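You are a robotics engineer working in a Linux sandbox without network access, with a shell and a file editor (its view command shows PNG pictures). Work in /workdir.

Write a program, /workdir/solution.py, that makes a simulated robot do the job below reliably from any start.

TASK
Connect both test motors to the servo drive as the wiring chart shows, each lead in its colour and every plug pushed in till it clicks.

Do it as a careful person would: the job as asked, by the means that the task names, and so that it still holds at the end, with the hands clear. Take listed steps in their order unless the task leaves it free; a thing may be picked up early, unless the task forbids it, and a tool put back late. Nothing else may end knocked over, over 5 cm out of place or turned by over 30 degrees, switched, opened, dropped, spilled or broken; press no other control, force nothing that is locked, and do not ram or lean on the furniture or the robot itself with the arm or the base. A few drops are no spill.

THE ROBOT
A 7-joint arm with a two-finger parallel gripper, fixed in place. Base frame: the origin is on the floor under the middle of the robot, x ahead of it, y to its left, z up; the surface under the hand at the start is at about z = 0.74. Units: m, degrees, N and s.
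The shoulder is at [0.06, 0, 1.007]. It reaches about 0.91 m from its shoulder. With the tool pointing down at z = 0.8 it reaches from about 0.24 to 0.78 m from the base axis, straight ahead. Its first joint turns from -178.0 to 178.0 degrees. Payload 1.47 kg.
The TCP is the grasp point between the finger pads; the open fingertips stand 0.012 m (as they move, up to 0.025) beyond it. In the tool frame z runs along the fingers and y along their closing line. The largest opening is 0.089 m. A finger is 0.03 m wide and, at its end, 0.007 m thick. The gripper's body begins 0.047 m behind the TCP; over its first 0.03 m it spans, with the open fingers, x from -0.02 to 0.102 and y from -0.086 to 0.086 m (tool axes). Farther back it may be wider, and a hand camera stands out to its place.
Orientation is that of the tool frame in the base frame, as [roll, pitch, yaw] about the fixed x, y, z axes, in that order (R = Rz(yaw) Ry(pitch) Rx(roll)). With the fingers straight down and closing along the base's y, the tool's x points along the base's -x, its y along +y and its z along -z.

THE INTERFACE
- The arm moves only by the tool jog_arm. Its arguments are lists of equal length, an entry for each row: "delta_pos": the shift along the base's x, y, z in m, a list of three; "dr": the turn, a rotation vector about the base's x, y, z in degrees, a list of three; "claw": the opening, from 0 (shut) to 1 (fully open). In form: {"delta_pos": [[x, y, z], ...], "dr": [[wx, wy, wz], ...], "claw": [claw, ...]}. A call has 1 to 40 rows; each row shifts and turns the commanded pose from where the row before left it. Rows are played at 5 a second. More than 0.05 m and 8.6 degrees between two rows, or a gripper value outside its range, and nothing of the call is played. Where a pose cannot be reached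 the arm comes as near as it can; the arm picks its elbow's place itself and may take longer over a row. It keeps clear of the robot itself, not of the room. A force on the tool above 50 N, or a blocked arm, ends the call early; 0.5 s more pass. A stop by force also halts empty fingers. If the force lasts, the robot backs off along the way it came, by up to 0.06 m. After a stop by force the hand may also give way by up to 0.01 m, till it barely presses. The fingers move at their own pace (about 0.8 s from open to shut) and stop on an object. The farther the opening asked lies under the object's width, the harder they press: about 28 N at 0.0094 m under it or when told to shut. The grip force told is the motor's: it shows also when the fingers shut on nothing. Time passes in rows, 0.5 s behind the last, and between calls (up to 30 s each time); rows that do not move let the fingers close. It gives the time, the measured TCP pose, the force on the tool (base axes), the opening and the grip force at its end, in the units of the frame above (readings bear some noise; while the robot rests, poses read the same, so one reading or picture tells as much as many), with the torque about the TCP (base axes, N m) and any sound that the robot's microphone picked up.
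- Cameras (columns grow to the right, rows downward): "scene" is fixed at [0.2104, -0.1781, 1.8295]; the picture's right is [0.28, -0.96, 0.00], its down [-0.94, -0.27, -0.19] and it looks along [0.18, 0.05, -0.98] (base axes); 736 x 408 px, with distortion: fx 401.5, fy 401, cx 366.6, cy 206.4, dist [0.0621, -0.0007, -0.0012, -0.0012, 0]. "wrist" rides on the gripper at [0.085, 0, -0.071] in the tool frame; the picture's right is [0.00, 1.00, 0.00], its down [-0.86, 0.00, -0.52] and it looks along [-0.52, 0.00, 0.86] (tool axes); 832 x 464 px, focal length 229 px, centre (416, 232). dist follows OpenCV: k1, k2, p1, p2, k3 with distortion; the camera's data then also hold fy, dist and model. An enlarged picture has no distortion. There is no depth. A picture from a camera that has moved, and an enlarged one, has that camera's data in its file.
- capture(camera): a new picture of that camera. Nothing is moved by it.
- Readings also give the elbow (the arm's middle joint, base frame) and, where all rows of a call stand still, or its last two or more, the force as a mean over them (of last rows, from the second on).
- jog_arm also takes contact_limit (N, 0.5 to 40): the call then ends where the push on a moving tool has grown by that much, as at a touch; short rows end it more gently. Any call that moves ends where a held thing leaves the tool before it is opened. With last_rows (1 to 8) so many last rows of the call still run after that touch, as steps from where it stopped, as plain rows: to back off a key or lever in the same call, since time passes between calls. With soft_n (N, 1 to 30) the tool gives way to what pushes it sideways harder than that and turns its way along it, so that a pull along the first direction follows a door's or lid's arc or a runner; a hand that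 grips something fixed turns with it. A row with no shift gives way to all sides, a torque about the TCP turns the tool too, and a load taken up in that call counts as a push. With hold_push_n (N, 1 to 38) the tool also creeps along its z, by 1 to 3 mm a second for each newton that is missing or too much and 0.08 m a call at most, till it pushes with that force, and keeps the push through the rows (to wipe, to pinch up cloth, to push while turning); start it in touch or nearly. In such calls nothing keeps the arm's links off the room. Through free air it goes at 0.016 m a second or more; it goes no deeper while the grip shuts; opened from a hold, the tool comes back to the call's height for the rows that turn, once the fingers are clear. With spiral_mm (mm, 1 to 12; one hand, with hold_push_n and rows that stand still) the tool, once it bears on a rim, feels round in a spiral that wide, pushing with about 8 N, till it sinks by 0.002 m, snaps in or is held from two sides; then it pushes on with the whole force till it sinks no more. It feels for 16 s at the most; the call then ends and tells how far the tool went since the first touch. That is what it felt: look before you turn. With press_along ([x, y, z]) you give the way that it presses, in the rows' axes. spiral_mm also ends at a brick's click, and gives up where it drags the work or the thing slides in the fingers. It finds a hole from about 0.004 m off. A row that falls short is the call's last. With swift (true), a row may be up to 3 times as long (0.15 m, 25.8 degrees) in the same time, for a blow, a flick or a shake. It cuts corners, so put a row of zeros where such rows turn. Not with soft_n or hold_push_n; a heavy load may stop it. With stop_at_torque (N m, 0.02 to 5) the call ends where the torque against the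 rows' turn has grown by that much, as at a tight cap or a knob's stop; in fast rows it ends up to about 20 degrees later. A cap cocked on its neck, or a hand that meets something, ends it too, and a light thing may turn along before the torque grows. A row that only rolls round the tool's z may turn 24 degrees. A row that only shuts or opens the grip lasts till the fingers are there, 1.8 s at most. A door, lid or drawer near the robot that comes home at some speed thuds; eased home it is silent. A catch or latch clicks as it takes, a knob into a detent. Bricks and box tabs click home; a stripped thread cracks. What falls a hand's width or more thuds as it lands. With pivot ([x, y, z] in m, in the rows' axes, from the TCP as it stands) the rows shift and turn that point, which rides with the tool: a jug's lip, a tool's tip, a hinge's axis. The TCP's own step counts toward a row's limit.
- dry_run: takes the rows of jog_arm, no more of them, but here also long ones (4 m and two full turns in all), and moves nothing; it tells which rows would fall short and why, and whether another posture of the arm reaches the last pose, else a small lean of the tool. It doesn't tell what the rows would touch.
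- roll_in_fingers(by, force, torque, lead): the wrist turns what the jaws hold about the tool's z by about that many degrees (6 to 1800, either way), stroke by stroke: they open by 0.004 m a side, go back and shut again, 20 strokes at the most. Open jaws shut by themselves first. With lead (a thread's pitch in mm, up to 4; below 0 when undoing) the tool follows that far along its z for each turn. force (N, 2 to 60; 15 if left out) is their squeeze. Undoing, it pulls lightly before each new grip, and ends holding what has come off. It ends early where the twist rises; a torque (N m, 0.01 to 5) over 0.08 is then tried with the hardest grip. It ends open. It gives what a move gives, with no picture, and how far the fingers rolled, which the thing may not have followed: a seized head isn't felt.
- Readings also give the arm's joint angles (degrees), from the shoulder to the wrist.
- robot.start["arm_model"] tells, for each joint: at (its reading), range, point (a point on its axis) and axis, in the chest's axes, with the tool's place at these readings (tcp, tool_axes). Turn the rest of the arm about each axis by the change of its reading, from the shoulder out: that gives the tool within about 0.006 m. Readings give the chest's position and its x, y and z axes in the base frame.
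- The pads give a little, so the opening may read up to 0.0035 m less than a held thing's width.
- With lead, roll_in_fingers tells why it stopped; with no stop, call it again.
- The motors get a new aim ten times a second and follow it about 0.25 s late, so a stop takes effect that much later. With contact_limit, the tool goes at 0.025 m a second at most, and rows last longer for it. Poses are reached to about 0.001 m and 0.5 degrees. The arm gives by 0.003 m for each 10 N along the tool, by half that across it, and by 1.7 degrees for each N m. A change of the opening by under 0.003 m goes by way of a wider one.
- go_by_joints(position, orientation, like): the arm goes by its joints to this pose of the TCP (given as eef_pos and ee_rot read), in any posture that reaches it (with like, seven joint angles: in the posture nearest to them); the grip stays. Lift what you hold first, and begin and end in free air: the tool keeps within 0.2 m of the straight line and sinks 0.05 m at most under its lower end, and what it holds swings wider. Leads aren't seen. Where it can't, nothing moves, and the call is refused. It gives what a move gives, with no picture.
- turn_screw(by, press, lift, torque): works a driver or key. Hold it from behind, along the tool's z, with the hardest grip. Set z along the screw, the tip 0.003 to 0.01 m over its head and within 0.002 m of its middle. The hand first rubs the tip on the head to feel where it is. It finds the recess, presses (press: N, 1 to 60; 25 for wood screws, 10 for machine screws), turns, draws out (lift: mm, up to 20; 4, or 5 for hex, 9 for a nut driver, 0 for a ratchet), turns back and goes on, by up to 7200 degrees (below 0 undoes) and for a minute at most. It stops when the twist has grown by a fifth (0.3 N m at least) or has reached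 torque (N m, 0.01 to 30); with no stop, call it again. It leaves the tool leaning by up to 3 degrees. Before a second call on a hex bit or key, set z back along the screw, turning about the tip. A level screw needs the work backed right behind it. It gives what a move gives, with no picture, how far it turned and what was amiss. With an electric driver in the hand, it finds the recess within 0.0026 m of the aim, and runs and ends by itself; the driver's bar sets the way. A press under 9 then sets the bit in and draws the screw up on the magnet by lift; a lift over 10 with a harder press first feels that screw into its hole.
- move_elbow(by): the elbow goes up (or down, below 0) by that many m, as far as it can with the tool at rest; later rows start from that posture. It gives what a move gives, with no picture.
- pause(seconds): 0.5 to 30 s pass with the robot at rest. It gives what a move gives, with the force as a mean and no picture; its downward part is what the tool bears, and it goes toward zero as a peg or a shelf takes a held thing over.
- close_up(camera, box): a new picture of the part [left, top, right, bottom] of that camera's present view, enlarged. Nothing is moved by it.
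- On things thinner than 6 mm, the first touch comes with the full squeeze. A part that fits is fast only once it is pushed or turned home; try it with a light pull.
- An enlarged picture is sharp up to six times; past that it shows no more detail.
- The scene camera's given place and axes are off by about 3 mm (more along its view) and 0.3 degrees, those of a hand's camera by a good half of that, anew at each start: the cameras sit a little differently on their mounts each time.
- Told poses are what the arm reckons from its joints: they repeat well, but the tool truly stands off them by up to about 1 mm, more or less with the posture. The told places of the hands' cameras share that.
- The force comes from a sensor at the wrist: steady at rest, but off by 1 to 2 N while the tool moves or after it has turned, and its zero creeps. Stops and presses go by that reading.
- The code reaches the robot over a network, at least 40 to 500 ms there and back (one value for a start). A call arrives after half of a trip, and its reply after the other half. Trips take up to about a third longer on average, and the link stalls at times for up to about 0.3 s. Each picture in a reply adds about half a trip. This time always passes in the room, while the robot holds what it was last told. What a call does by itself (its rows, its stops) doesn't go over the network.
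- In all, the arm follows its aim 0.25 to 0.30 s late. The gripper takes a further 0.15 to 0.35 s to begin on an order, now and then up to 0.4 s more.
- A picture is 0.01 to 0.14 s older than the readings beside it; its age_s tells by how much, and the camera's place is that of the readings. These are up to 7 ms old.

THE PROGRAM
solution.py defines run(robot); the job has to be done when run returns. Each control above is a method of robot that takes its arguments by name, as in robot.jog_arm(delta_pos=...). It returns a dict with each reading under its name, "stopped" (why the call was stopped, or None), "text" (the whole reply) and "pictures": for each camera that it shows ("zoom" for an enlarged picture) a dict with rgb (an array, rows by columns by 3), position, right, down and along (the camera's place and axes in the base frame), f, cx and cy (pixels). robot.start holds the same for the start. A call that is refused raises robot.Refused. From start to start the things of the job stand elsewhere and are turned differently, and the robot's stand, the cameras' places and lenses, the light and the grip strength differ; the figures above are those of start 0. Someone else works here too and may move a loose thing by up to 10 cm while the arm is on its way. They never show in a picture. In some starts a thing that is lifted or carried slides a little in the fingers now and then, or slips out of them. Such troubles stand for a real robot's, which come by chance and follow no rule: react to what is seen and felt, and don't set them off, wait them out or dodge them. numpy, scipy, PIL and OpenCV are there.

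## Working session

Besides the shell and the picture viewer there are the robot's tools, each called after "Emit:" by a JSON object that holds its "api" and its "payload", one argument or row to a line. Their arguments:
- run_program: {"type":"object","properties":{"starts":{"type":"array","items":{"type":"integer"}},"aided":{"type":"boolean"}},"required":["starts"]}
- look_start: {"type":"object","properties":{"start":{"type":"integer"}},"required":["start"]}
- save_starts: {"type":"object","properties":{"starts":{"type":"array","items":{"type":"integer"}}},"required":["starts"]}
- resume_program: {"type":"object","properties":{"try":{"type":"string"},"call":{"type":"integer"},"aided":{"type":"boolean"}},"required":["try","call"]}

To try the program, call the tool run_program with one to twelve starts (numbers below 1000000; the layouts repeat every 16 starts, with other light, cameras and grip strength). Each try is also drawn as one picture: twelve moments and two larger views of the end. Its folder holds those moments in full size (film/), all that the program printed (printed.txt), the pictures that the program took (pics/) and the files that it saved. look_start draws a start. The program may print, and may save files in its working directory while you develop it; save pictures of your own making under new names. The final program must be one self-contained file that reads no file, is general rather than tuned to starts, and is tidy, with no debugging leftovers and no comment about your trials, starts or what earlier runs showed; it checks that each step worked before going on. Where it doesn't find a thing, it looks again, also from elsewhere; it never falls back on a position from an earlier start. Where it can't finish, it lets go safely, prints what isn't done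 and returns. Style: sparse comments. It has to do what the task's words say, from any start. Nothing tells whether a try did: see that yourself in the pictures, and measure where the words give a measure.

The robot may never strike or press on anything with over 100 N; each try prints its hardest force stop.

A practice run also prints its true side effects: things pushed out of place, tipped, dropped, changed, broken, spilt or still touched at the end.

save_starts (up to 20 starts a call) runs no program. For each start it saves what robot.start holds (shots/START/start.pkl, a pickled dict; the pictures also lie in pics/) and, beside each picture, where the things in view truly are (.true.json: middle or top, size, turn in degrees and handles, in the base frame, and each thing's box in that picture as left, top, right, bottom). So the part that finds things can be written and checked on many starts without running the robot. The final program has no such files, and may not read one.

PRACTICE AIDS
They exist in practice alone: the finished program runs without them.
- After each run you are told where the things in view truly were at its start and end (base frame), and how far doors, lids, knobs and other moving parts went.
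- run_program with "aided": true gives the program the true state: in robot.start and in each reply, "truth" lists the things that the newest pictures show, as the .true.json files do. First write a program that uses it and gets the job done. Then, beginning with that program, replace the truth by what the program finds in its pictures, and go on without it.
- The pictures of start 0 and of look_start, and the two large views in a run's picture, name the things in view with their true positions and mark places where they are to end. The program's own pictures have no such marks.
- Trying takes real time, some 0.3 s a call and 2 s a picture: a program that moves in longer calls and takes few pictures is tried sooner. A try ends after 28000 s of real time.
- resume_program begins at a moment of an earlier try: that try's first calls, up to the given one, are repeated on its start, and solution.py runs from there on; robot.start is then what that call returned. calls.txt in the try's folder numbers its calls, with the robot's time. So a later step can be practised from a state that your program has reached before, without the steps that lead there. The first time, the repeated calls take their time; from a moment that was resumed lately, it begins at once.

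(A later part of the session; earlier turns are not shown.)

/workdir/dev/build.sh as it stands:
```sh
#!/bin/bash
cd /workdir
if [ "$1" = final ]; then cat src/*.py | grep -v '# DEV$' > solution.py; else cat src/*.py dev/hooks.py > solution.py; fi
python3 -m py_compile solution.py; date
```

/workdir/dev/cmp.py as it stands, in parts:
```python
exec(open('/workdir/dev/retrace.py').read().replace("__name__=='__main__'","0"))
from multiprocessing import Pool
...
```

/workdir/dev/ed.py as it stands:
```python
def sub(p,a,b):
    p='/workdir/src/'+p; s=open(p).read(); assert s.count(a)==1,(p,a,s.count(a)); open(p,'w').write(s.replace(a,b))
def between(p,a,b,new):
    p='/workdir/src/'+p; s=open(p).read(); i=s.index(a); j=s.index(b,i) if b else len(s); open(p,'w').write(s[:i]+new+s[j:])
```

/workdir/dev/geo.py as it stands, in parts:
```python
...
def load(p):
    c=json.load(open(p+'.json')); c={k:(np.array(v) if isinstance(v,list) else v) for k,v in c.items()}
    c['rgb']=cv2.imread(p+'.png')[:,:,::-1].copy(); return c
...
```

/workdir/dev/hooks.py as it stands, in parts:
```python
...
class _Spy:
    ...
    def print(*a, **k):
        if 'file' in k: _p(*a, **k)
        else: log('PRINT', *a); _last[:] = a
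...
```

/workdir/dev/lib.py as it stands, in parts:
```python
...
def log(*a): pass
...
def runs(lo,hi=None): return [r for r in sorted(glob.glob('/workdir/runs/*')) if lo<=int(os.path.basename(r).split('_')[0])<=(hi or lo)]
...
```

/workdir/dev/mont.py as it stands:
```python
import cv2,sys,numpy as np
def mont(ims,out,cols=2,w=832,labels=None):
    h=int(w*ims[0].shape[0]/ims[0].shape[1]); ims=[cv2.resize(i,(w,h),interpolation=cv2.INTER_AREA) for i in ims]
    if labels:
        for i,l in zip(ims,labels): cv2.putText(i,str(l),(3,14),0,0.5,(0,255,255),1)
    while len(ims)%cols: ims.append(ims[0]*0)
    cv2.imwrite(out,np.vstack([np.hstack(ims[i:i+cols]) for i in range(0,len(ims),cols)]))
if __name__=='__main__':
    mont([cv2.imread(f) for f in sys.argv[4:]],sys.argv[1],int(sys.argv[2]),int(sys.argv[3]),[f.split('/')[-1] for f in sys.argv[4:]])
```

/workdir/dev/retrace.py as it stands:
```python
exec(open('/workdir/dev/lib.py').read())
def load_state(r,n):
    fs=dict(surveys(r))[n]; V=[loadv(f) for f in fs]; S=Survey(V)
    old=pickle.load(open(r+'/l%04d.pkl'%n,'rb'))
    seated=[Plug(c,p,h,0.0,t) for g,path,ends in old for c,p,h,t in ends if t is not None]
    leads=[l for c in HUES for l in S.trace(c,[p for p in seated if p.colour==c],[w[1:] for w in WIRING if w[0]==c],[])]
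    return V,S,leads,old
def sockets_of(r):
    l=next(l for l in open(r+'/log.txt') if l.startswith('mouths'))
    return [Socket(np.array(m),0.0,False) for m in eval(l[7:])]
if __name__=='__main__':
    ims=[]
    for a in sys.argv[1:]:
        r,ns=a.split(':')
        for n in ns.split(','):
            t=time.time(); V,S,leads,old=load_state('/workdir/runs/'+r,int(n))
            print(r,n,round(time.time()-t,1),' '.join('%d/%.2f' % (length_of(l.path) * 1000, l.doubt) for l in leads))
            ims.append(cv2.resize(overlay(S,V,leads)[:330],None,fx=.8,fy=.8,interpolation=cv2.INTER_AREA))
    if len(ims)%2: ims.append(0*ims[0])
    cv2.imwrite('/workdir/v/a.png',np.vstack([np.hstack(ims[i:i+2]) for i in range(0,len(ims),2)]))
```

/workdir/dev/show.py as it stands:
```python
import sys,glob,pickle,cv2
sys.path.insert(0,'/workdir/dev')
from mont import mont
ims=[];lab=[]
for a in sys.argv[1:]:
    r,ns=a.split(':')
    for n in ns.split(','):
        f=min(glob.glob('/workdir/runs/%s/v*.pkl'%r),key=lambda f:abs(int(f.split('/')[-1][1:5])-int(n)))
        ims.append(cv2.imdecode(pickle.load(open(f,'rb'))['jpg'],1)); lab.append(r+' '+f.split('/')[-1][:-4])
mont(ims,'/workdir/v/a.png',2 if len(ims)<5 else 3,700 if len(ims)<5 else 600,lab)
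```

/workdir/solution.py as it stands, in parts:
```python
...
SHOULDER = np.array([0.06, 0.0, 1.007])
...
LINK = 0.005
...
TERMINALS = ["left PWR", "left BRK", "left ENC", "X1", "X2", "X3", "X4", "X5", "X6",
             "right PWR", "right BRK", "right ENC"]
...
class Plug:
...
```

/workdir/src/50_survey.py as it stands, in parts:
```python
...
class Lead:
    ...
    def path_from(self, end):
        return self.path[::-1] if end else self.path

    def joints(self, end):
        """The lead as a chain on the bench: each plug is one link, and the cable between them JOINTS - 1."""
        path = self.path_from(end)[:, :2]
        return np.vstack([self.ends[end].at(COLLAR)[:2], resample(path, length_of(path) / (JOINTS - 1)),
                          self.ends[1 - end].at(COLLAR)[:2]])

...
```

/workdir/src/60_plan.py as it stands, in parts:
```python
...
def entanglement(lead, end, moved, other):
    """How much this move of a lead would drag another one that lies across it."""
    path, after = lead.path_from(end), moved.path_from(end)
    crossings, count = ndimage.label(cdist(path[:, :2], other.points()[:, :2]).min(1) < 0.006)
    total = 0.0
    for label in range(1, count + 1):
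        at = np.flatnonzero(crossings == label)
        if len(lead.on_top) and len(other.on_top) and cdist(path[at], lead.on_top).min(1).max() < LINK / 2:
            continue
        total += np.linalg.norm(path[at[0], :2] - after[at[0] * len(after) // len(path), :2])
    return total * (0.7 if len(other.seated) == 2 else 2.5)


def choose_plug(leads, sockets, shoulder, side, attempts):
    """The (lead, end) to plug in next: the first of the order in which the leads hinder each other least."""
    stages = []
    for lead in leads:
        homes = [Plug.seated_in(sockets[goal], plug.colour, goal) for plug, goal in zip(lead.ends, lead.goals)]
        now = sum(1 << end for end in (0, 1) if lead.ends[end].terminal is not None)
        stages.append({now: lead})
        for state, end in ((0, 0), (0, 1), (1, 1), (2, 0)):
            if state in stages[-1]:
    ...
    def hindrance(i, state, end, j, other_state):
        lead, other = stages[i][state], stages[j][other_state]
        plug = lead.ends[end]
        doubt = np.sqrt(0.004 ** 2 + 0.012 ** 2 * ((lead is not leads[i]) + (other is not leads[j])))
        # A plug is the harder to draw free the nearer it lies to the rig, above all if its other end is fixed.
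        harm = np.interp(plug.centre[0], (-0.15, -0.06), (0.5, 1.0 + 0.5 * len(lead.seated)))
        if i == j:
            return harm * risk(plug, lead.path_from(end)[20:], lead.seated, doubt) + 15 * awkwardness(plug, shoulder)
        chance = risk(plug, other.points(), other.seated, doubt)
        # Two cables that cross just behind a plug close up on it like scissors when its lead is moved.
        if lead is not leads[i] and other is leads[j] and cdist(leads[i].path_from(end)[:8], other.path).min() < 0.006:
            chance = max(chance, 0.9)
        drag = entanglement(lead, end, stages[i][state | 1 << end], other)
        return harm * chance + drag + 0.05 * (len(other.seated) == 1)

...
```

View /workdir/v/a.png

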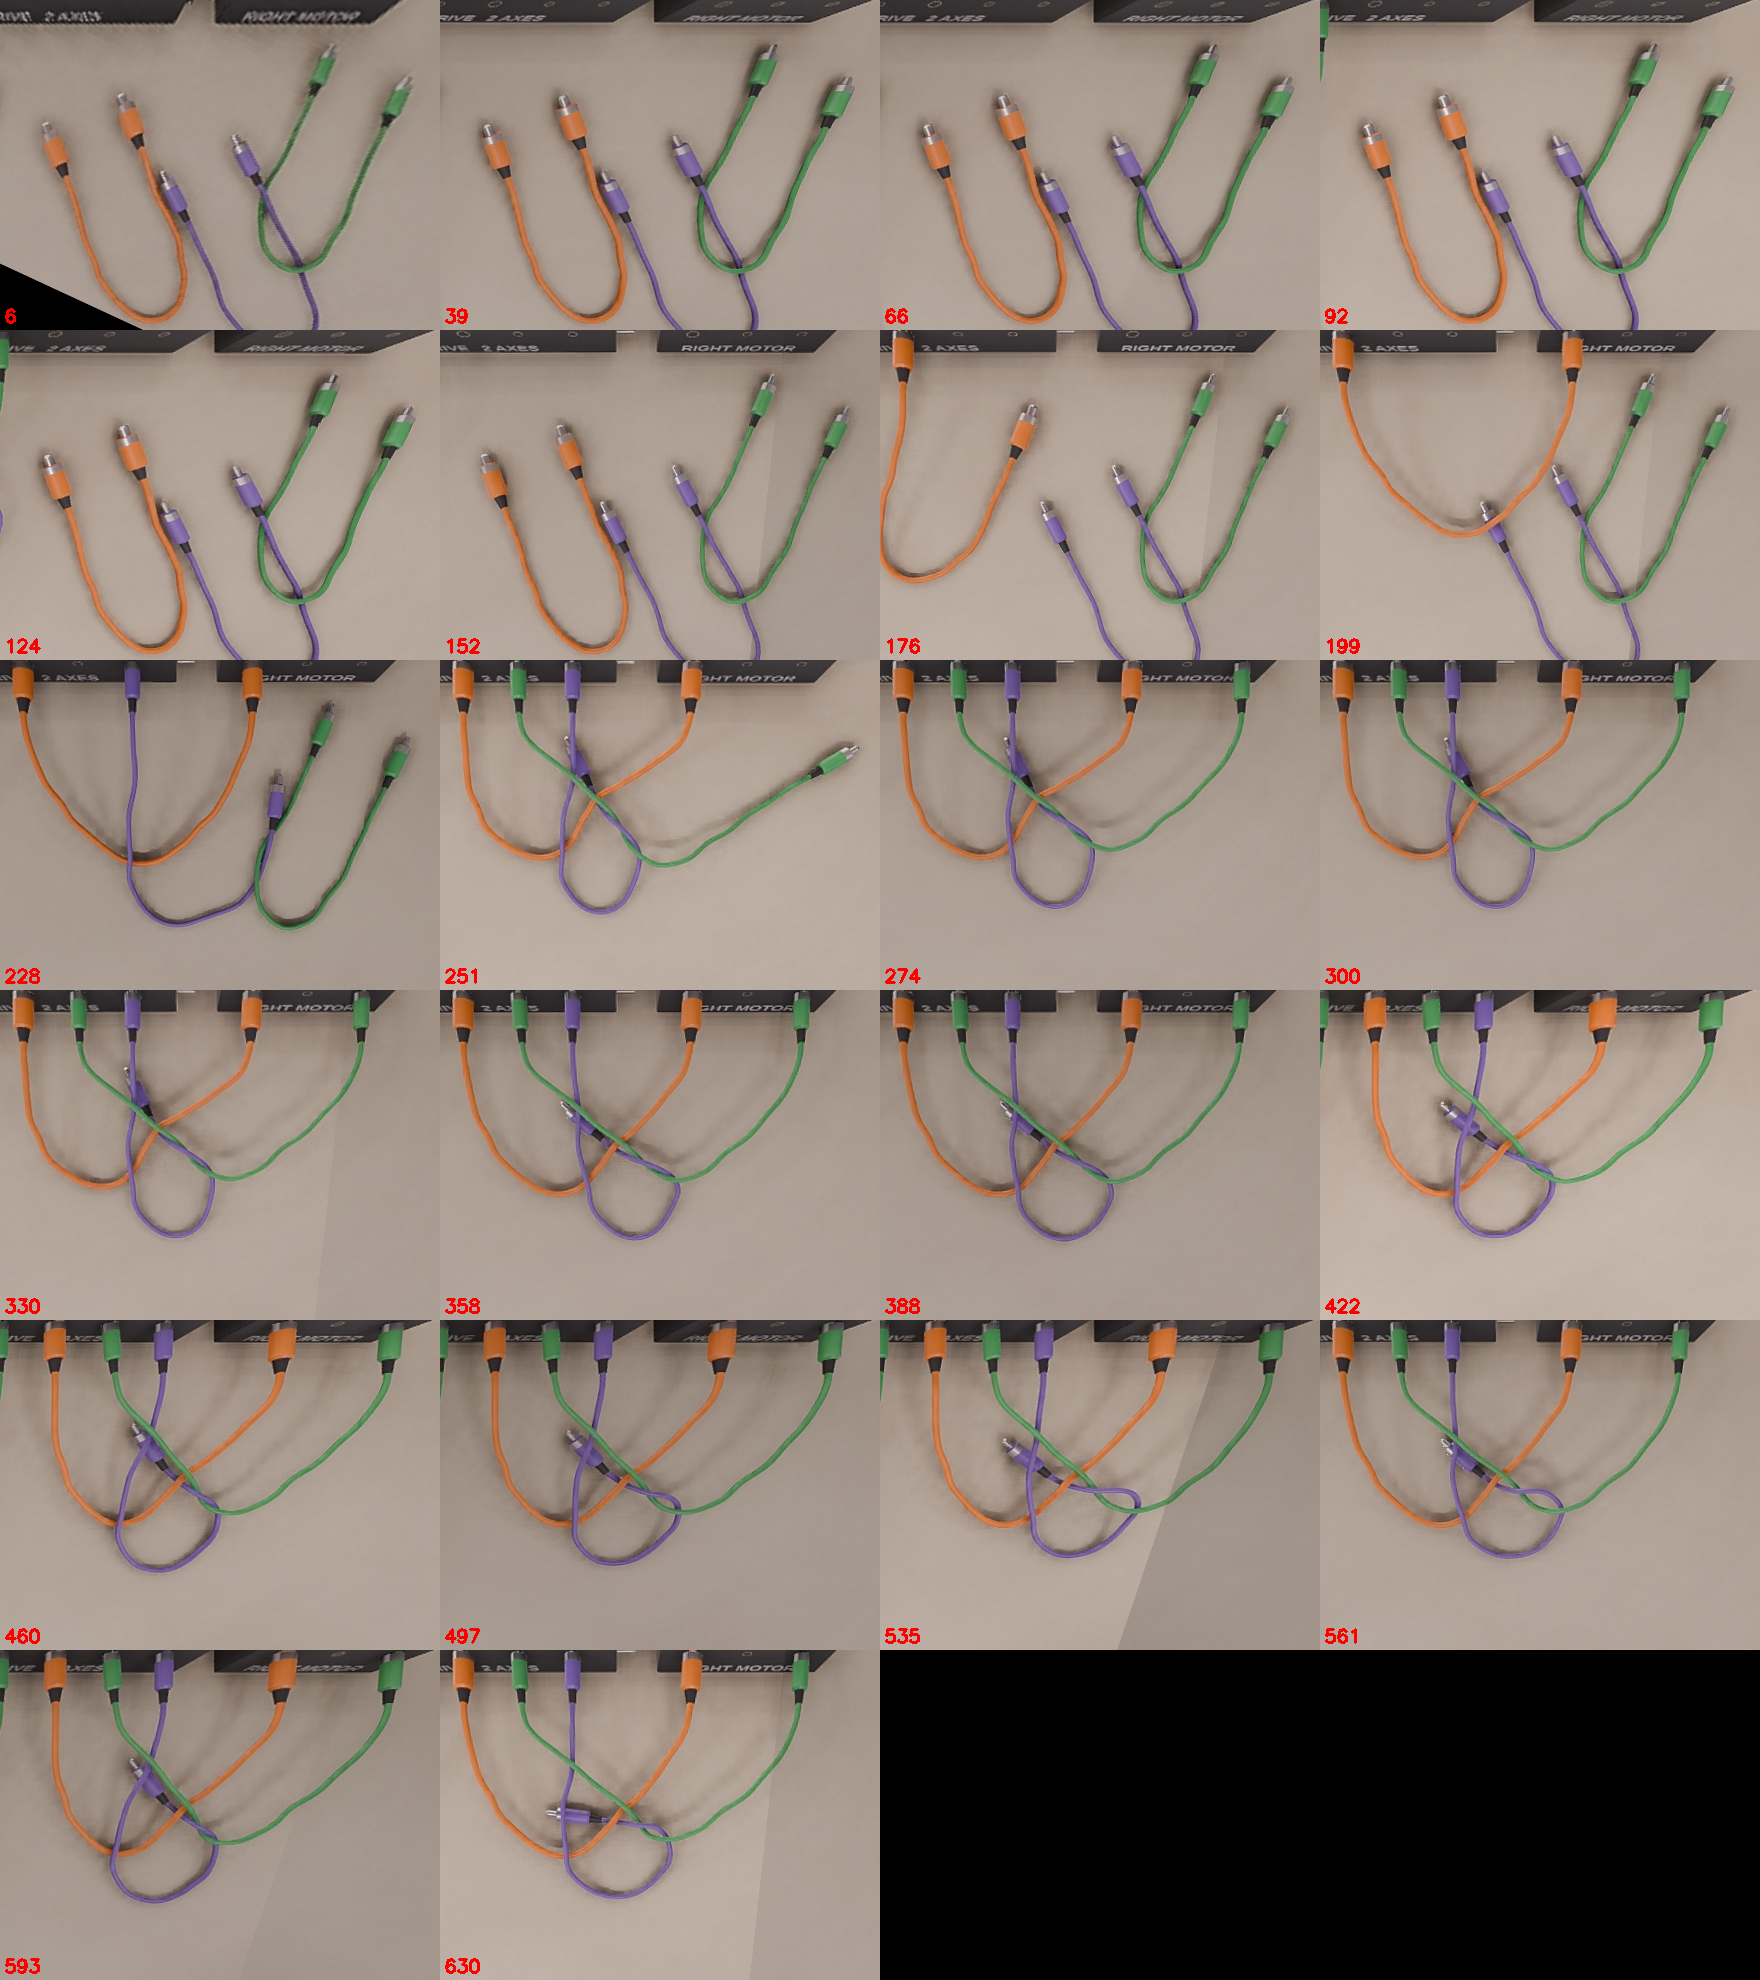

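```bash
cd /workdir && cp -r src /tmp/src_023 && cp solution.py /tmp/solution_023.py && python3 - <<'E'
exec(open('/workdir/dev/ed.py').read())
between('60_plan.py','''        # Two cables that cross just''','''        drag = entangle''','''        # A cable that crosses just behind a plug closes up on it if its lead moves, or carries it off from below.
        neck = leads[i].path_from(end)[:8]
        neck = neck[cdist(neck, leads[j].path).min(1) < 0.006]
        if len(neck) and (lead is not leads[i] if other is leads[j] else leads[i].uncovered_at(neck)):
            chance = max(chance, 0.9)
''')
sub('60_plan.py','''if len(lead.on_top) and len(other.on_top) and cdist(path[at], lead.on_top).min(1).max() < LINK / 2:''','''if len(other.on_top) and lead.uncovered_at(path[at]):''')
sub('50_survey.py','''    def joints(self, end):''','''    def uncovered_at(self, places):
        return len(self.on_top) > 0 and cdist(places, self.on_top).min(1).max() < LINK / 2

    def joints(self, end):''')
E
cat > dev/states.py <<'E'
# caches the traced leads before each piece of work
exec(open('/workdir/dev/retrace.py').read().replace("__name__=='__main__'","0"))
from multiprocessing import Pool
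def works(r):
    s=None
    for l in open(r+'/log.txt'):
        if l.startswith('   survey'): s=int(l.split()[1][1:])
        if l.startswith('WORK') and 'end end' not in l: yield r,s,l[l.index(' ',5)+1:l.index(' [')]
def one(a):
    r,n,name=a; f='/tmp/st/%s_%04d.pkl'%(r.split('/')[-1],n)
    if os.path.exists(f): return
    V,S,leads,old=load_state(r,n)
    pickle.dump(([([(p.colour,p.centre,p.heading,p.rise,p.terminal) for p in l.ends],l.path,l.goals,l.doubt,l.on_top) for l in leads],V[0].turn.T@(SHOULDER-V[0].origin),name,r,n),open(f,'wb'))
os.makedirs('/tmp/st',exist_ok=True)
jobs=[w for k in sys.argv[1:] for r in runs(int(k)) for w in list(works(r))[:16]]
with Pool(2) as P: P.map(one,jobs)
E
cat > dev/diffplan.py <<'E'
exec(open('/workdir/dev/retrace.py').read().replace("__name__=='__main__'","0"))
from multiprocessing import Pool
G=dict(globals()); exec(open(sys.argv[1]+'/60_plan.py').read(),G)
def one(f):
    L,sh,name,r,n=pickle.load(open(f,'rb'))
    leads=[Lead([Plug(*p) for p in e],*rest) for e,*rest in L]
    if all(len(l.seated)==2 for l in leads): return
    side=1 if TERMINALS.index(name)<6 else -1; out=[]
    for cp in (G['choose_plug'],choose_plug):
        l,e=cp(leads,sockets_of(r),sh,side,defaultdict(list)); out.append(TERMINALS[l.goals[e]])
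    if out[0]!=out[1]: return f[8:-4],name,*out
with Pool(2) as P:
    R=P.map(one,sorted(glob.glob('/tmp/st/*')))
print(len(R)); [print(x) for x in R if x]
E
export OMP_NUM_THREADS=1 OPENBLAS_NUM_THREADS=1; time python3 dev/states.py 17 19 22; time python3 dev/diffplan.py /tmp/src_023
```

```text
370
('017_start52_0032', 'right BRK', 'X4', 'right BRK')
('019_start49_0191', 'X3', 'X3', 'X4')
('019_start57_0053', 'right PWR', 'right PWR', 'right BRK')
('019_start57_0095', 'right ENC', 'right ENC', 'right BRK')
('019_start57_0116', 'X5', 'X5', 'right BRK')
('019_start57_0141', 'X5', 'X5', 'right BRK')
('019_start57_0307', 'X5', 'X5', 'right BRK')
('019_start57_0323', 'X5', 'X5', 'right BRK')
('019_start63_0147', 'right PWR', 'left PWR', 'right PWR')
('019_start63_0237', 'left PWR', 'left PWR', 'left BRK')
('019_start68_0032', 'X6', 'X4', 'right BRK')
('022_start65_0107', 'X4', 'X4', 'left BRK')
('022_start73_0095', 'right ENC', 'right ENC', 'right BRK')
('022_start73_0116', 'X5', 'X5', 'right BRK')
('022_start84_0032', 'X4', 'X4', 'right BRK')
('022_start84_0053', 'right PWR', 'right PWR', 'right BRK')
real	5m6.685s
user	9m41.792s
sys	0m10.236s

real	1m28.348s
user	2m53.381s
sys	0m0.224s
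```

```bash
cd /workdir && bash dev/build.sh
```

```text
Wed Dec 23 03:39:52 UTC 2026
```

Emit:
{"api": "run_program", "payload": {
  "starts": [114,115,117,130,137,132,129,143]
}}

```text
start 114: the program ran to its end; ended at 1410 s after 778 calls; force stops 0; side effects: none; picture: runs/024_start114/film.png
truly, at the start (base frame, m): purple brake lead middle [0.306, -0.044, 0.743]; purple plug middle [0.405, 0.031, 0.746], turned -72.0 degrees; purple plug middle [0.431, -0.045, 0.746], turned -72.0 degrees; orange power lead middle [0.284, 0.186, 0.744]; orange plug middle [0.399, 0.231, 0.748], turned -88.0 degrees; orange plug middle [0.402, 0.151, 0.748], turned -88.0 degrees; green encoder lead middle [0.409, -0.002, 0.747]; green plug middle [0.529, -0.007, 0.746], turned -109.0 degrees; green plug middle [0.503, -0.083, 0.746], turned -109.0 degrees; orange power lead middle [0.364, -0.235, 0.744]; orange plug middle [0.459, -0.156, 0.748], turned -69.0 degrees; orange plug middle [0.488, -0.231, 0.748], turned -69.0 degrees; green encoder lead middle [0.416, -0.413, 0.744]; green plug middle [0.54, -0.423, 0.746], turned -113.0 degrees; green plug middle [0.508, -0.497, 0.746], turned -115.0 degrees; purple brake lead middle [0.327, -0.364, 0.743]
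truly, at the end (base frame, m): purple brake lead middle [0.461, 0.094, 0.765]; purple plug middle [0.573, 0.172, 0.782], turned -90.0 degrees; purple plug middle [0.573, 0.012, 0.782], turned -90.0 degrees; orange power lead middle [0.476, 0.093, 0.765]; orange plug middle [0.573, 0.222, 0.782], turned -88.0 degrees; orange plug middle [0.573, -0.037, 0.781], turned -92.0 degrees; green encoder lead middle [0.468, 0.02, 0.763]; green plug middle [0.573, 0.122, 0.782], turned -89.0 degrees; green plug middle [0.573, -0.087, 0.782], turned -91.0 degrees; orange power lead middle [0.467, -0.239, 0.762]; orange plug middle [0.573, -0.138, 0.782], turned -89.0 degrees; orange plug middle [0.572, -0.347, 0.781], turned -92.0 degrees; green encoder lead middle [0.476, -0.322, 0.765]; green plug middle [0.571, -0.189, 0.782], turned -87.0 degrees; green plug middle [0.572, -0.447, 0.782], turned -93.0 degrees; purple brake lead middle [0.463, -0.313, 0.761]
All twelve plugs have clicked in as the chart shows.

start 115: the program ran to its end; ended at 523 s after 317 calls; force stops 0; side effects: none; picture: runs/024_start115/film.png
truly, at the start (base frame, m): purple brake lead middle [0.376, 0.158, 0.743]; purple plug middle [0.49, 0.209, 0.746], turned -85.0 degrees; purple plug middle [0.497, 0.13, 0.746], turned -85.0 degrees; orange power lead middle [0.395, 0.369, 0.744]; orange plug middle [0.516, 0.393, 0.748], turned -98.0 degrees; orange plug middle [0.505, 0.314, 0.748], turned -98.0 degrees; green encoder lead middle [0.404, 0.065, 0.743]; green plug middle [0.526, 0.095, 0.746], turned -94.0 degrees; green plug middle [0.517, 0.019, 0.746], turned -95.0 degrees; orange power lead middle [0.383, -0.016, 0.746]; orange plug middle [0.502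, -0.042, 0.748], turned -120.0 degrees; orange plug middle [0.471, -0.102, 0.748], turned -117.0 degrees; green encoder lead middle [0.4, -0.373, 0.743]; green plug middle [0.504, -0.306, 0.746], turned -76.0 degrees; green plug middle [0.524, -0.383, 0.746], turned -76.0 degrees; purple brake lead middle [0.361, -0.178, 0.743]
truly, at the end (base frame, m): purple brake lead middle [0.466, 0.215, 0.768]; purple plug middle [0.573, 0.272, 0.782], turned -90.0 degrees; purple plug middle [0.571, 0.112, 0.781], turned -89.0 degrees; orange power lead middle [0.475, 0.192, 0.768]; orange plug middle [0.573, 0.322, 0.782], turned -88.0 degrees; orange plug middle [0.573, 0.063, 0.782], turned -92.0 degrees; green encoder lead middle [0.468, 0.118, 0.763]; green plug middle [0.573, 0.222, 0.782], turned -90.0 degrees; green plug middle [0.573, 0.012, 0.782], turned -90.0 degrees; orange power lead middle [0.468, -0.143, 0.763]; orange plug middle [0.573, -0.038, 0.782], turned -90.0 degrees; orange plug middle [0.573, -0.248, 0.782], turned -90.0 degrees; green encoder lead middle [0.476, -0.219, 0.767]; green plug middle [0.573, -0.088, 0.782], turned -89.0 degrees; green plug middle [0.573, -0.347, 0.782], turned -91.0 degrees; purple brake lead middle [0.468, -0.226, 0.768]
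All twelve plugs have clicked in as the chart shows.

start 117: the program ran to its end; ended at 745 s after 414 calls; force stops 0; side effects: none; picture: runs/024_start117/film.png
truly, at the start (base frame, m): purple brake lead middle [0.203, 0.445, 0.743]; purple plug middle [0.275, 0.548, 0.746], turned -53.0 degrees; purple plug middle [0.321, 0.483, 0.746], turned -56.0 degrees; orange power lead middle [0.13, 0.504, 0.746]; orange plug middle [0.165, 0.623, 0.748], turned -34.0 degrees; orange plug middle [0.23, 0.575, 0.748], turned -37.0 degrees; green encoder lead middle [0.336, 0.319, 0.743]; green plug middle [0.347, 0.442, 0.746], turned -24.0 degrees; green plug middle [0.42, 0.41, 0.746], turned -24.0 degrees; orange power lead middle [0.384, 0.174, 0.744]; orange plug middle [0.402, 0.296, 0.748], turned -28.0 degrees; orange plug middle [0.473, 0.259, 0.748], turned -27.0 degrees; green encoder lead middle [0.505, 0.058, 0.745]; green plug middle [0.549, 0.173, 0.746], turned -40.0 degrees; green plug middle [0.612, 0.123, 0.746], turned -40.0 degrees; purple brake lead middle [0.48, 0.108, 0.743]
truly, at the end (base frame, m): purple brake lead middle [0.259, 0.464, 0.762]; purple plug middle [0.283, 0.598, 0.782], turned -45.0 degrees; purple plug middle [0.396, 0.485, 0.782], turned -45.0 degrees; orange power lead middle [0.271, 0.472, 0.771]; orange plug middle [0.248, 0.633, 0.782], turned -43.0 degrees; orange plug middle [0.431, 0.45, 0.782], turned -46.0 degrees; green encoder lead middle [0.319, 0.412, 0.763]; green plug middle [0.318, 0.562, 0.781], turned -45.0 degrees; green plug middle [0.467, 0.414, 0.781], turned -46.0 degrees; orange power lead middle [0.501, 0.229, 0.766]; orange plug middle [0.502, 0.378, 0.781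], turned -45.0 degrees; orange plug middle [0.651, 0.23, 0.782], turned -46.0 degrees; green encoder lead middle [0.561, 0.182, 0.768]; green plug middle [0.538, 0.343, 0.782], turned -44.0 degrees; green plug middle [0.721, 0.16, 0.782], turned -46.0 degrees; purple brake lead middle [0.552, 0.172, 0.761]
All twelve plugs have clicked in as the chart shows.

start 130: the program ran to its end; ended at 884 s after 484 calls; force stops 0; side effects: none; picture: runs/024_start130/film.png
truly, at the start (base frame, m): purple brake lead middle [0.307, -0.044, 0.743]; purple plug middle [0.405, 0.032, 0.746], turned -72.0 degrees; purple plug middle [0.431, -0.044, 0.746], turned -72.0 degrees; orange power lead middle [0.284, 0.186, 0.744]; orange plug middle [0.399, 0.231, 0.748], turned -88.0 degrees; orange plug middle [0.402, 0.151, 0.748], turned -88.0 degrees; green encoder lead middle [0.409, -0.002, 0.747]; green plug middle [0.529, -0.007, 0.746], turned -109.0 degrees; green plug middle [0.503, -0.083, 0.746], turned -109.0 degrees; orange power lead middle [0.364, -0.235, 0.744]; orange plug middle [0.459, -0.156, 0.748], turned -69.0 degrees; orange plug middle [0.488, -0.231, 0.748], turned -69.0 degrees; green encoder lead middle [0.416, -0.413, 0.744]; green plug middle [0.54, -0.423, 0.746], turned -113.0 degrees; green plug middle [0.508, -0.497, 0.746], turned -115.0 degrees; purple brake lead middle [0.327, -0.364, 0.743]
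truly, at the end (base frame, m): purple brake lead middle [0.462, 0.091, 0.761]; purple plug middle [0.573, 0.173, 0.781], turned -90.0 degrees; purple plug middle [0.573, 0.012, 0.782], turned -90.0 degrees; orange power lead middle [0.476, 0.093, 0.769]; orange plug middle [0.573, 0.222, 0.782], turned -90.0 degrees; orange plug middle [0.573, -0.037, 0.782], turned -91.0 degrees; green encoder lead middle [0.468, 0.02, 0.763]; green plug middle [0.573, 0.122, 0.782], turned -89.0 degrees; green plug middle [0.573, -0.087, 0.782], turned -90.0 degrees; orange power lead middle [0.467, -0.239, 0.762]; orange plug middle [0.573, -0.138, 0.782], turned -90.0 degrees; orange plug middle [0.573, -0.346, 0.781], turned -93.0 degrees; green encoder lead middle [0.475, -0.326, 0.773]; green plug middle [0.572, -0.189, 0.782], turned -87.0 degrees; green plug middle [0.572, -0.447, 0.782], turned -91.0 degrees; purple brake lead middle [0.463, -0.315, 0.766]
All twelve plugs have clicked in as the chart shows.

start 137: the program ran to its end; ended at 828 s after 453 calls; force stops 0; side effects: none; picture: runs/024_start137/film.png
truly, at the start (base frame, m): purple brake lead middle [0.14, 0.37, 0.743]; purple plug middle [0.186, 0.485, 0.746], turned -41.0 degrees; purple plug middle [0.247, 0.433, 0.746], turned -41.0 degrees; orange power lead middle [0.024, 0.548, 0.744]; orange plug middle [0.11, 0.636, 0.748], turned -64.0 degrees; orange plug middle [0.146, 0.564, 0.748], turned -64.0 degrees; green encoder lead middle [0.319, 0.336, 0.743]; green plug middle [0.335, 0.459, 0.746], turned -26.0 degrees; green plug middle [0.406, 0.423, 0.746], turned -26.0 degrees; orange power lead middle [0.37, 0.241, 0.744]; orange plug middle [0.415, 0.358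, 0.748], turned -36.0 degrees; orange plug middle [0.473, 0.307, 0.748], turned -41.0 degrees; green encoder lead middle [0.604, 0.042, 0.745]; green plug middle [0.628, 0.157, 0.747], turned -33.0 degrees; green plug middle [0.7, 0.127, 0.746], turned -30.0 degrees; purple brake lead middle [0.531, 0.099, 0.745]
truly, at the end (base frame, m): purple brake lead middle [0.214, 0.515, 0.77]; purple plug middle [0.248, 0.633, 0.782], turned -45.0 degrees; purple plug middle [0.361, 0.52, 0.782], turned -45.0 degrees; orange power lead middle [0.236, 0.507, 0.768]; orange plug middle [0.213, 0.668, 0.782], turned -43.0 degrees; orange plug middle [0.396, 0.485, 0.782], turned -47.0 degrees; green encoder lead middle [0.283, 0.449, 0.764]; green plug middle [0.284, 0.597, 0.782], turned -43.0 degrees; green plug middle [0.432, 0.449, 0.782], turned -45.0 degrees; orange power lead middle [0.466, 0.265, 0.766]; orange plug middle [0.467, 0.414, 0.782], turned -44.0 degrees; orange plug middle [0.615, 0.266, 0.782], turned -46.0 degrees; green encoder lead middle [0.525, 0.218, 0.771]; green plug middle [0.502, 0.379, 0.782], turned -45.0 degrees; green plug middle [0.686, 0.195, 0.782], turned -45.0 degrees; purple brake lead middle [0.517, 0.208, 0.762]
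All twelve plugs have clicked in as the chart shows.

start 132: the program ran to its end; ended at 607 s after 365 calls; force stops 0; side effects: none; picture: runs/024_start132/film.png
truly, at the start (base frame, m): purple brake lead middle [0.125, 0.609, 0.749]; purple plug middle [0.232, 0.668, 0.746], turned -81.0 degrees; purple plug middle [0.245, 0.589, 0.746], turned -81.0 degrees; orange power lead middle [0.113, 0.429, 0.744]; orange plug middle [0.115, 0.552, 0.748], turned -20.0 degrees; orange plug middle [0.19, 0.525, 0.748], turned -20.0 degrees; green encoder lead middle [0.238, 0.47, 0.743]; green plug middle [0.333, 0.558, 0.746], turned -74.0 degrees; green plug middle [0.354, 0.481, 0.746], turned -74.0 degrees; orange power lead middle [0.376, 0.334, 0.744]; orange plug middle [0.421, 0.449, 0.748], turned -40.0 degrees; orange plug middle [0.482, 0.397, 0.748], turned -40.0 degrees; green encoder lead middle [0.487, 0.169, 0.745]; green plug middle [0.597, 0.227, 0.746], turned -80.0 degrees; green plug middle [0.609, 0.148, 0.746], turned -80.0 degrees; purple brake lead middle [0.444, 0.198, 0.744]
truly, at the end (base frame, m): purple brake lead middle [0.224, 0.571, 0.763]; purple plug middle [0.248, 0.704, 0.782], turned -45.0 degrees; purple plug middle [0.361, 0.591, 0.782], turned -45.0 degrees; orange power lead middle [0.233, 0.578, 0.771]; orange plug middle [0.213, 0.738, 0.781], turned -42.0 degrees; orange plug middle [0.395, 0.556, 0.781], turned -48.0 degrees; green encoder lead middle [0.289, 0.515, 0.762]; green plug middle [0.283, 0.669, 0.782], turned -45.0 degrees; green plug middle [0.431, 0.52, 0.782], turned -45.0 degrees; orange power lead middle [0.462, 0.34, 0.765]; orange plug middle [0.467, 0.484, 0.782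], turned -44.0 degrees; orange plug middle [0.615, 0.337, 0.782], turned -46.0 degrees; green encoder lead middle [0.53, 0.287, 0.77]; green plug middle [0.503, 0.449, 0.782], turned -43.0 degrees; green plug middle [0.686, 0.266, 0.782], turned -46.0 degrees; purple brake lead middle [0.517, 0.318, 0.77]
All twelve plugs have clicked in as the chart shows.

start 129: the program ran to its end; ended at 125 s after 81 calls; force stops 0; side effects: none; picture: runs/024_start129/film.png
truly, at the start (base frame, m): purple brake lead middle [0.093, 0.535, 0.743]; purple plug middle [0.193, 0.609, 0.746], turned -73.0 degrees; purple plug middle [0.217, 0.532, 0.746], turned -73.0 degrees; orange power lead middle [0.005, 0.651, 0.744]; orange plug middle [0.108, 0.719, 0.748], turned -76.0 degrees; orange plug middle [0.128, 0.641, 0.748], turned -76.0 degrees; green encoder lead middle [0.239, 0.356, 0.744]; green plug middle [0.3, 0.467, 0.746], turned -48.0 degrees; green plug middle [0.354, 0.4, 0.747], turned -49.0 degrees; orange power lead middle [0.296, 0.321, 0.745]; orange plug middle [0.402, 0.387, 0.748], turned -77.0 degrees; orange plug middle [0.418, 0.309, 0.748], turned -77.0 degrees; green encoder lead middle [0.445, 0.076, 0.743]; green plug middle [0.521, 0.175, 0.746], turned -55.0 degrees; green plug middle [0.564, 0.108, 0.746], turned -57.0 degrees; purple brake lead middle [0.484, 0.176, 0.744]
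truly, at the end (base frame, m): purple brake lead middle [0.093, 0.535, 0.743]; purple plug middle [0.193, 0.609, 0.746], turned -73.0 degrees; purple plug middle [0.217, 0.532, 0.746], turned -73.0 degrees; orange power lead middle [0.005, 0.651, 0.744]; orange plug middle [0.108, 0.719, 0.748], turned -76.0 degrees; orange plug middle [0.128, 0.641, 0.748], turned -76.0 degrees; green encoder lead middle [0.239, 0.356, 0.744]; green plug middle [0.3, 0.467, 0.746], turned -48.0 degrees; green plug middle [0.354, 0.4, 0.747], turned -49.0 degrees; orange power lead middle [0.296, 0.321, 0.745]; orange plug middle [0.402, 0.387, 0.748], turned -77.0 degrees; orange plug middle [0.418, 0.309, 0.748], turned -77.0 degrees; green encoder lead middle [0.445, 0.076, 0.743]; green plug middle [0.521, 0.175, 0.746], turned -55.0 degrees; green plug middle [0.564, 0.108, 0.746], turned -57.0 degrees; purple brake lead middle [0.484, 0.176, 0.744]
Not plugged in: left PWR, left BRK, left ENC, X1, X2, X3, X4, X5, X6, right PWR, right BRK, right ENC.

start 143: the program ran to its end; ended at 741 s after 418 calls; force stops 0; side effects: none; picture: runs/024_start143/film.png
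truly, at the start (base frame, m): purple brake lead middle [0.346, 0.193, 0.744]; purple plug middle [0.471, 0.2, 0.747], turned -106.0 degrees; purple plug middle [0.447, 0.12, 0.746], turned -108.0 degrees; orange power lead middle [0.398, 0.247, 0.746]; orange plug middle [0.493, 0.325, 0.748], turned -69.0 degrees; orange plug middle [0.522, 0.25, 0.748], turned -69.0 degrees; green encoder lead middle [0.409, -0.02, 0.743]; green plug middle [0.512, 0.048, 0.746], turned -75.0 degrees; green plug middle [0.533, -0.029, 0.746], turned -75.0 degrees; orange power lead middle [0.342, -0.105, 0.746]; orange plug middle [0.461, -0.07, 0.749], turned -92.0 degrees; orange plug middle [0.456, -0.151, 0.748], turned -93.0 degrees; green encoder lead middle [0.391, -0.431, 0.743]; green plug middle [0.504, -0.381, 0.746], turned -85.0 degrees; green plug middle [0.512, -0.46, 0.746], turned -85.0 degrees; purple brake lead middle [0.362, -0.28, 0.743]
truly, at the end (base frame, m): purple brake lead middle [0.465, 0.164, 0.761]; purple plug middle [0.572, 0.223, 0.782], turned -91.0 degrees; purple plug middle [0.573, 0.063, 0.782], turned -93.0 degrees; orange power lead middle [0.475, 0.143, 0.769]; orange plug middle [0.573, 0.272, 0.782], turned -89.0 degrees; orange plug middle [0.573, 0.013, 0.782], turned -91.0 degrees; green encoder lead middle [0.467, 0.067, 0.762]; green plug middle [0.573, 0.172, 0.781], turned -90.0 degrees; green plug middle [0.573, -0.038, 0.782], turned -90.0 degrees; orange power lead middle [0.467, -0.192, 0.765]; orange plug middle [0.573, -0.088, 0.782], turned -89.0 degrees; orange plug middle [0.573, -0.297, 0.782], turned -91.0 degrees; green encoder lead middle [0.475, -0.268, 0.771]; green plug middle [0.573, -0.138, 0.782], turned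 -90.0 degrees; green plug middle [0.573, -0.398, 0.782], turned -90.0 degrees; purple brake lead middle [0.462, -0.267, 0.762]
All twelve plugs have clicked in as the chart shows.
```

```bash
cd /workdir; python3 dev/sum.py 24 | cut -c1-1000
```

```text
start114 OK #778 surveys 31  G:lENC G:X3 O:lPWR O:X2(slide #104)(back #109) P:lBRK(back #132) P:X1(slide #156) O:X4 O:rPWR P:X6(slide #231)(back #236) G:X5 G:rENC(skew #272) P:rBRK(pull s0293) P:rBRK(pull s0320) P:rBRK(pull s0348) P:rBRK(pull s0376) P:rBRK(slide #421) <<s0413 #424 the fingers could not get alongside it.>> P:rBRK(pull s0435) P:rBRK(pull s0463) P:rBRK(pull s0499) P:rBRK(pull s0536) P:rBRK(pull s0568) P:rBRK(pull s0602) <<s0602 #620 the fingers closed to 1.5 mm on its cable.>> P:rBRK(pull s0635) P:rBRK(slide #673) <<s0665 #675 the fingers closed to 0.0 mm.>> P:rBRK(pull s0687) P:rBRK(pull s0718) P:rBRK(back #754)
start115 OK #317 surveys 14  P:X6 P:rBRK O:rPWR O:X4 G:X5(slide #123) G:rENC P:lBRK P:X1 G:lENC <<s0209 #216 the fingers met something on their way down.>> G:lENC G:X3 O:X2 O:lPWR
start117 OK #414 surveys 16  G:rENC G:X5(miss#68)(miss#72)(miss#76)(miss#80)(rest #83) <<s0053 #92 it did not go in as it was held.>> G:X5 P:rBRK P:X6(miss#152)(miss#156)(miss#160)(miss#164)(rest #167) <<s0137 #176 it did not go in as it was held.>> P:X6(miss#194)(miss#198) O:rPWR O:X4(miss#245)(miss#249) G:X3(miss#281)(miss#285) G:lENC O:X2 O:lPWR(skew #342) P:lBRK P:X1
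start129 FAIL #81 surveys 0  << #28 10 sockets were seen instead of 12.>> << #51 10 sockets were seen instead of 12.>> << #80 11 sockets were seen instead of 12.>> << #81 left PWR, left BRK, left ENC, X1, X2, X3, X4, X5, >>
start130 OK #484 surveys 18  G:lENC G:X3 P:X1(slide #81)(back #86) P:lBRK(slide #108)(back #112) O:X2 O:lPWR O:X4 O:rPWR P:X6(slide #221)(back #226) G:X5 G:rENC(skew #262) P:rBRK(pull s0283) P:rBRK(pull s0310) P:rBRK(pull s0338) P:rBRK(pull s0366) P:rBRK(slide #411)(back #423)(miss#432)(miss#436)(rest #440) <<s0403 #449 it has shifted too far in the fingers.>> P:rBRK
start132 OK #365 surveys 15  P:rBRK O:X4 O:rPWR P:X6 G:X5(slide #123) G:rENC(skew #141) G:X3 G:lENC O:X2 P:lBRK P:X1(pull s0248) P:X1(back #283) O:lPWR(pull s0298) O:lPWR(skew #335)
start137 OK #453 surveys 37  P:X6 O:rPWR O:X4 G:rENC G:X5(pull s0179) G:X5(pull s0220) P:rBRK(back #261) G:X3 G:lENC P:X1(slide #336) P:lBRK O:X2 O:lPWR(skew #396) G:X5
start143 OK #418 surveys 17  P:lBRK(slide #39) P:X1 P:X6 P:rBRK O:rPWR O:X4 G:X5 G:rENC(skew #189) G:lENC G:X3 O:X2(pull s0254) O:lPWR O:X2(slide #311)(rest #319)(snag #326) <<s0304 #330 the wrist cannot turn it to the socket in one go.>> O:X2(pull s0333) O:X2(back #371)(rest #376) <<s0362 #385 the wrist cannot turn it to the socket in one go.>> O:X2
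```

```bash
cd /workdir && grep -E '^(rings|corner|shift|front)' runs/024_start129/log.txt | head -13 | sed 's/False/n/g;s/True/W/g' | cut -c1-220; echo; grep -E '^(corner|shift|socket|PRINT Look)' runs/024_start117/log.txt | cut -c1-100; grep depth runs/024_start117/log.txt | cut -c1-17 | tr -d '\n'; python3 dev/show.py 024_start129:16,22 024_start117:13,66
```

```text
front 197.00779724121094 [0.4306, 0.4799, 0.74] 45.9329 0.75
front 193.59910583496094 [0.4294, 0.4819, 0.74] 45.4329 0.753
corner 0.1692 [0.0, -0.0024, 0.0058]
corner 0.165 [-0.0, 0.0035, 0.0064]
shift [-0.0042, -0.0005, -0.0016]
rings [([0.3376, 0.785], W, 0.345), ([0.2882, 0.7846], n, 0.333), ([0.2384, 0.784], n, 0.319)]
rings [([0.2381, 0.7824], n, 0.329), ([0.2879, 0.7828], n, 0.312), ([0.1271, 0.7814], n, 0.303), ([0.3375, 0.7832], W, 0.295), ([0.0763, 0.781], W, 0.242)]
rings [([0.1284, 0.7798], n, 0.297), ([0.026, 0.779], n, 0.285), ([0.2396, 0.7808], n, 0.276), ([0.0774, 0.7796], W, 0.269), ([-0.0256, 0.7788], W, 0.21)]
rings [([0.029, 0.777], n, 0.289), ([0.1316, 0.7778], n, 0.259), ([-0.075, 0.7764], n, 0.256), ([0.0806, 0.7774], W, 0.223), ([-0.1274, 0.776], n, 0.22), ([-0.0228, 0.7766], W, 0.214)]
rings [([-0.0705, 0.7748], n, 0.248), ([-0.1231, 0.7746], n, 0.243), ([0.0337, 0.7754], n, 0.225), ([-0.0183, 0.775], W, 0.188), ([-0.2401, 0.7736], W, 0.116)]
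rings [([-0.1168, 0.7726], n, 0.22), ([-0.2874, 0.7716], n, 0.207), ([-0.0642, 0.773], n, 0.205), ([-0.3416, 0.7712], n, 0.162), ([-0.2338, 0.7718], W, 0.09)]
rings [([-0.2126, 0.7932], n, 0.183), ([-0.2806, 0.7928], n, 0.144), ([-0.3462, 0.7906], W, 0.119)]
rings [([-0.2748, 0.7922], n, 0.142), ([-0.2346, 0.7926], n, 0.135), ([-0.3406, 0.7886], W, 0.112)]

corner 0.1457 [-0.0, -0.0007, 0.0016]
corner 0.1395 [0.0, -0.0012, 0.001]
shift [0.0003, 0.0008, -0.0017]
socket [-0.0002, 0.3327, 0.7812] 2 0.0001
socket [-0.0002, 0.2826, 0.7815] 2 0.0001
socket [-0.0, 0.2325, 0.7813] 3 0.0002
socket [0.0004, 0.1224, 0.7812] 3 0.0002
socket [0.0005, 0.0723, 0.7814] 3 0.0002
socket [0.0007, 0.0225, 0.7812] 3 0.0001
socket [0.0008, -0.0276, 0.7813] 3 0.0
socket [0.001, -0.0775, 0.7815] 2 0.0
socket [0.001, -0.1273, 0.7817] 2 0.0
socket [0.0033, -0.237, 0.7849] 2 0.0002
socket [0.0037, -0.2869, 0.7847] 2 0.0002
socket [0.0037, -0.337, 0.785] 2 0.0002
   depth 0.0114 [   depth 0.0024 [   depth 0.0002 [   depth 0.0001 [   depth -0.0001    depth 0.0129 [   depth 0.0112 [   depth 0.0018 [   depth -0.0 [-1   depth 0.0 [-2.   depth 0.0001 [   depth 0.0027 [   depth -0.0004    depth 0.0109 [   depth 0.0114 [   depth 0.0023 [   depth 0.0 [-2.   depth 0.0108 [   depth 0.002 [-   depth 0.0003 [   depth 0.011 [-   depth 0.0116 [   depth 0.0117 [   depth 0.0122 [   depth 0.0113 [   depth 0.0107 [
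```

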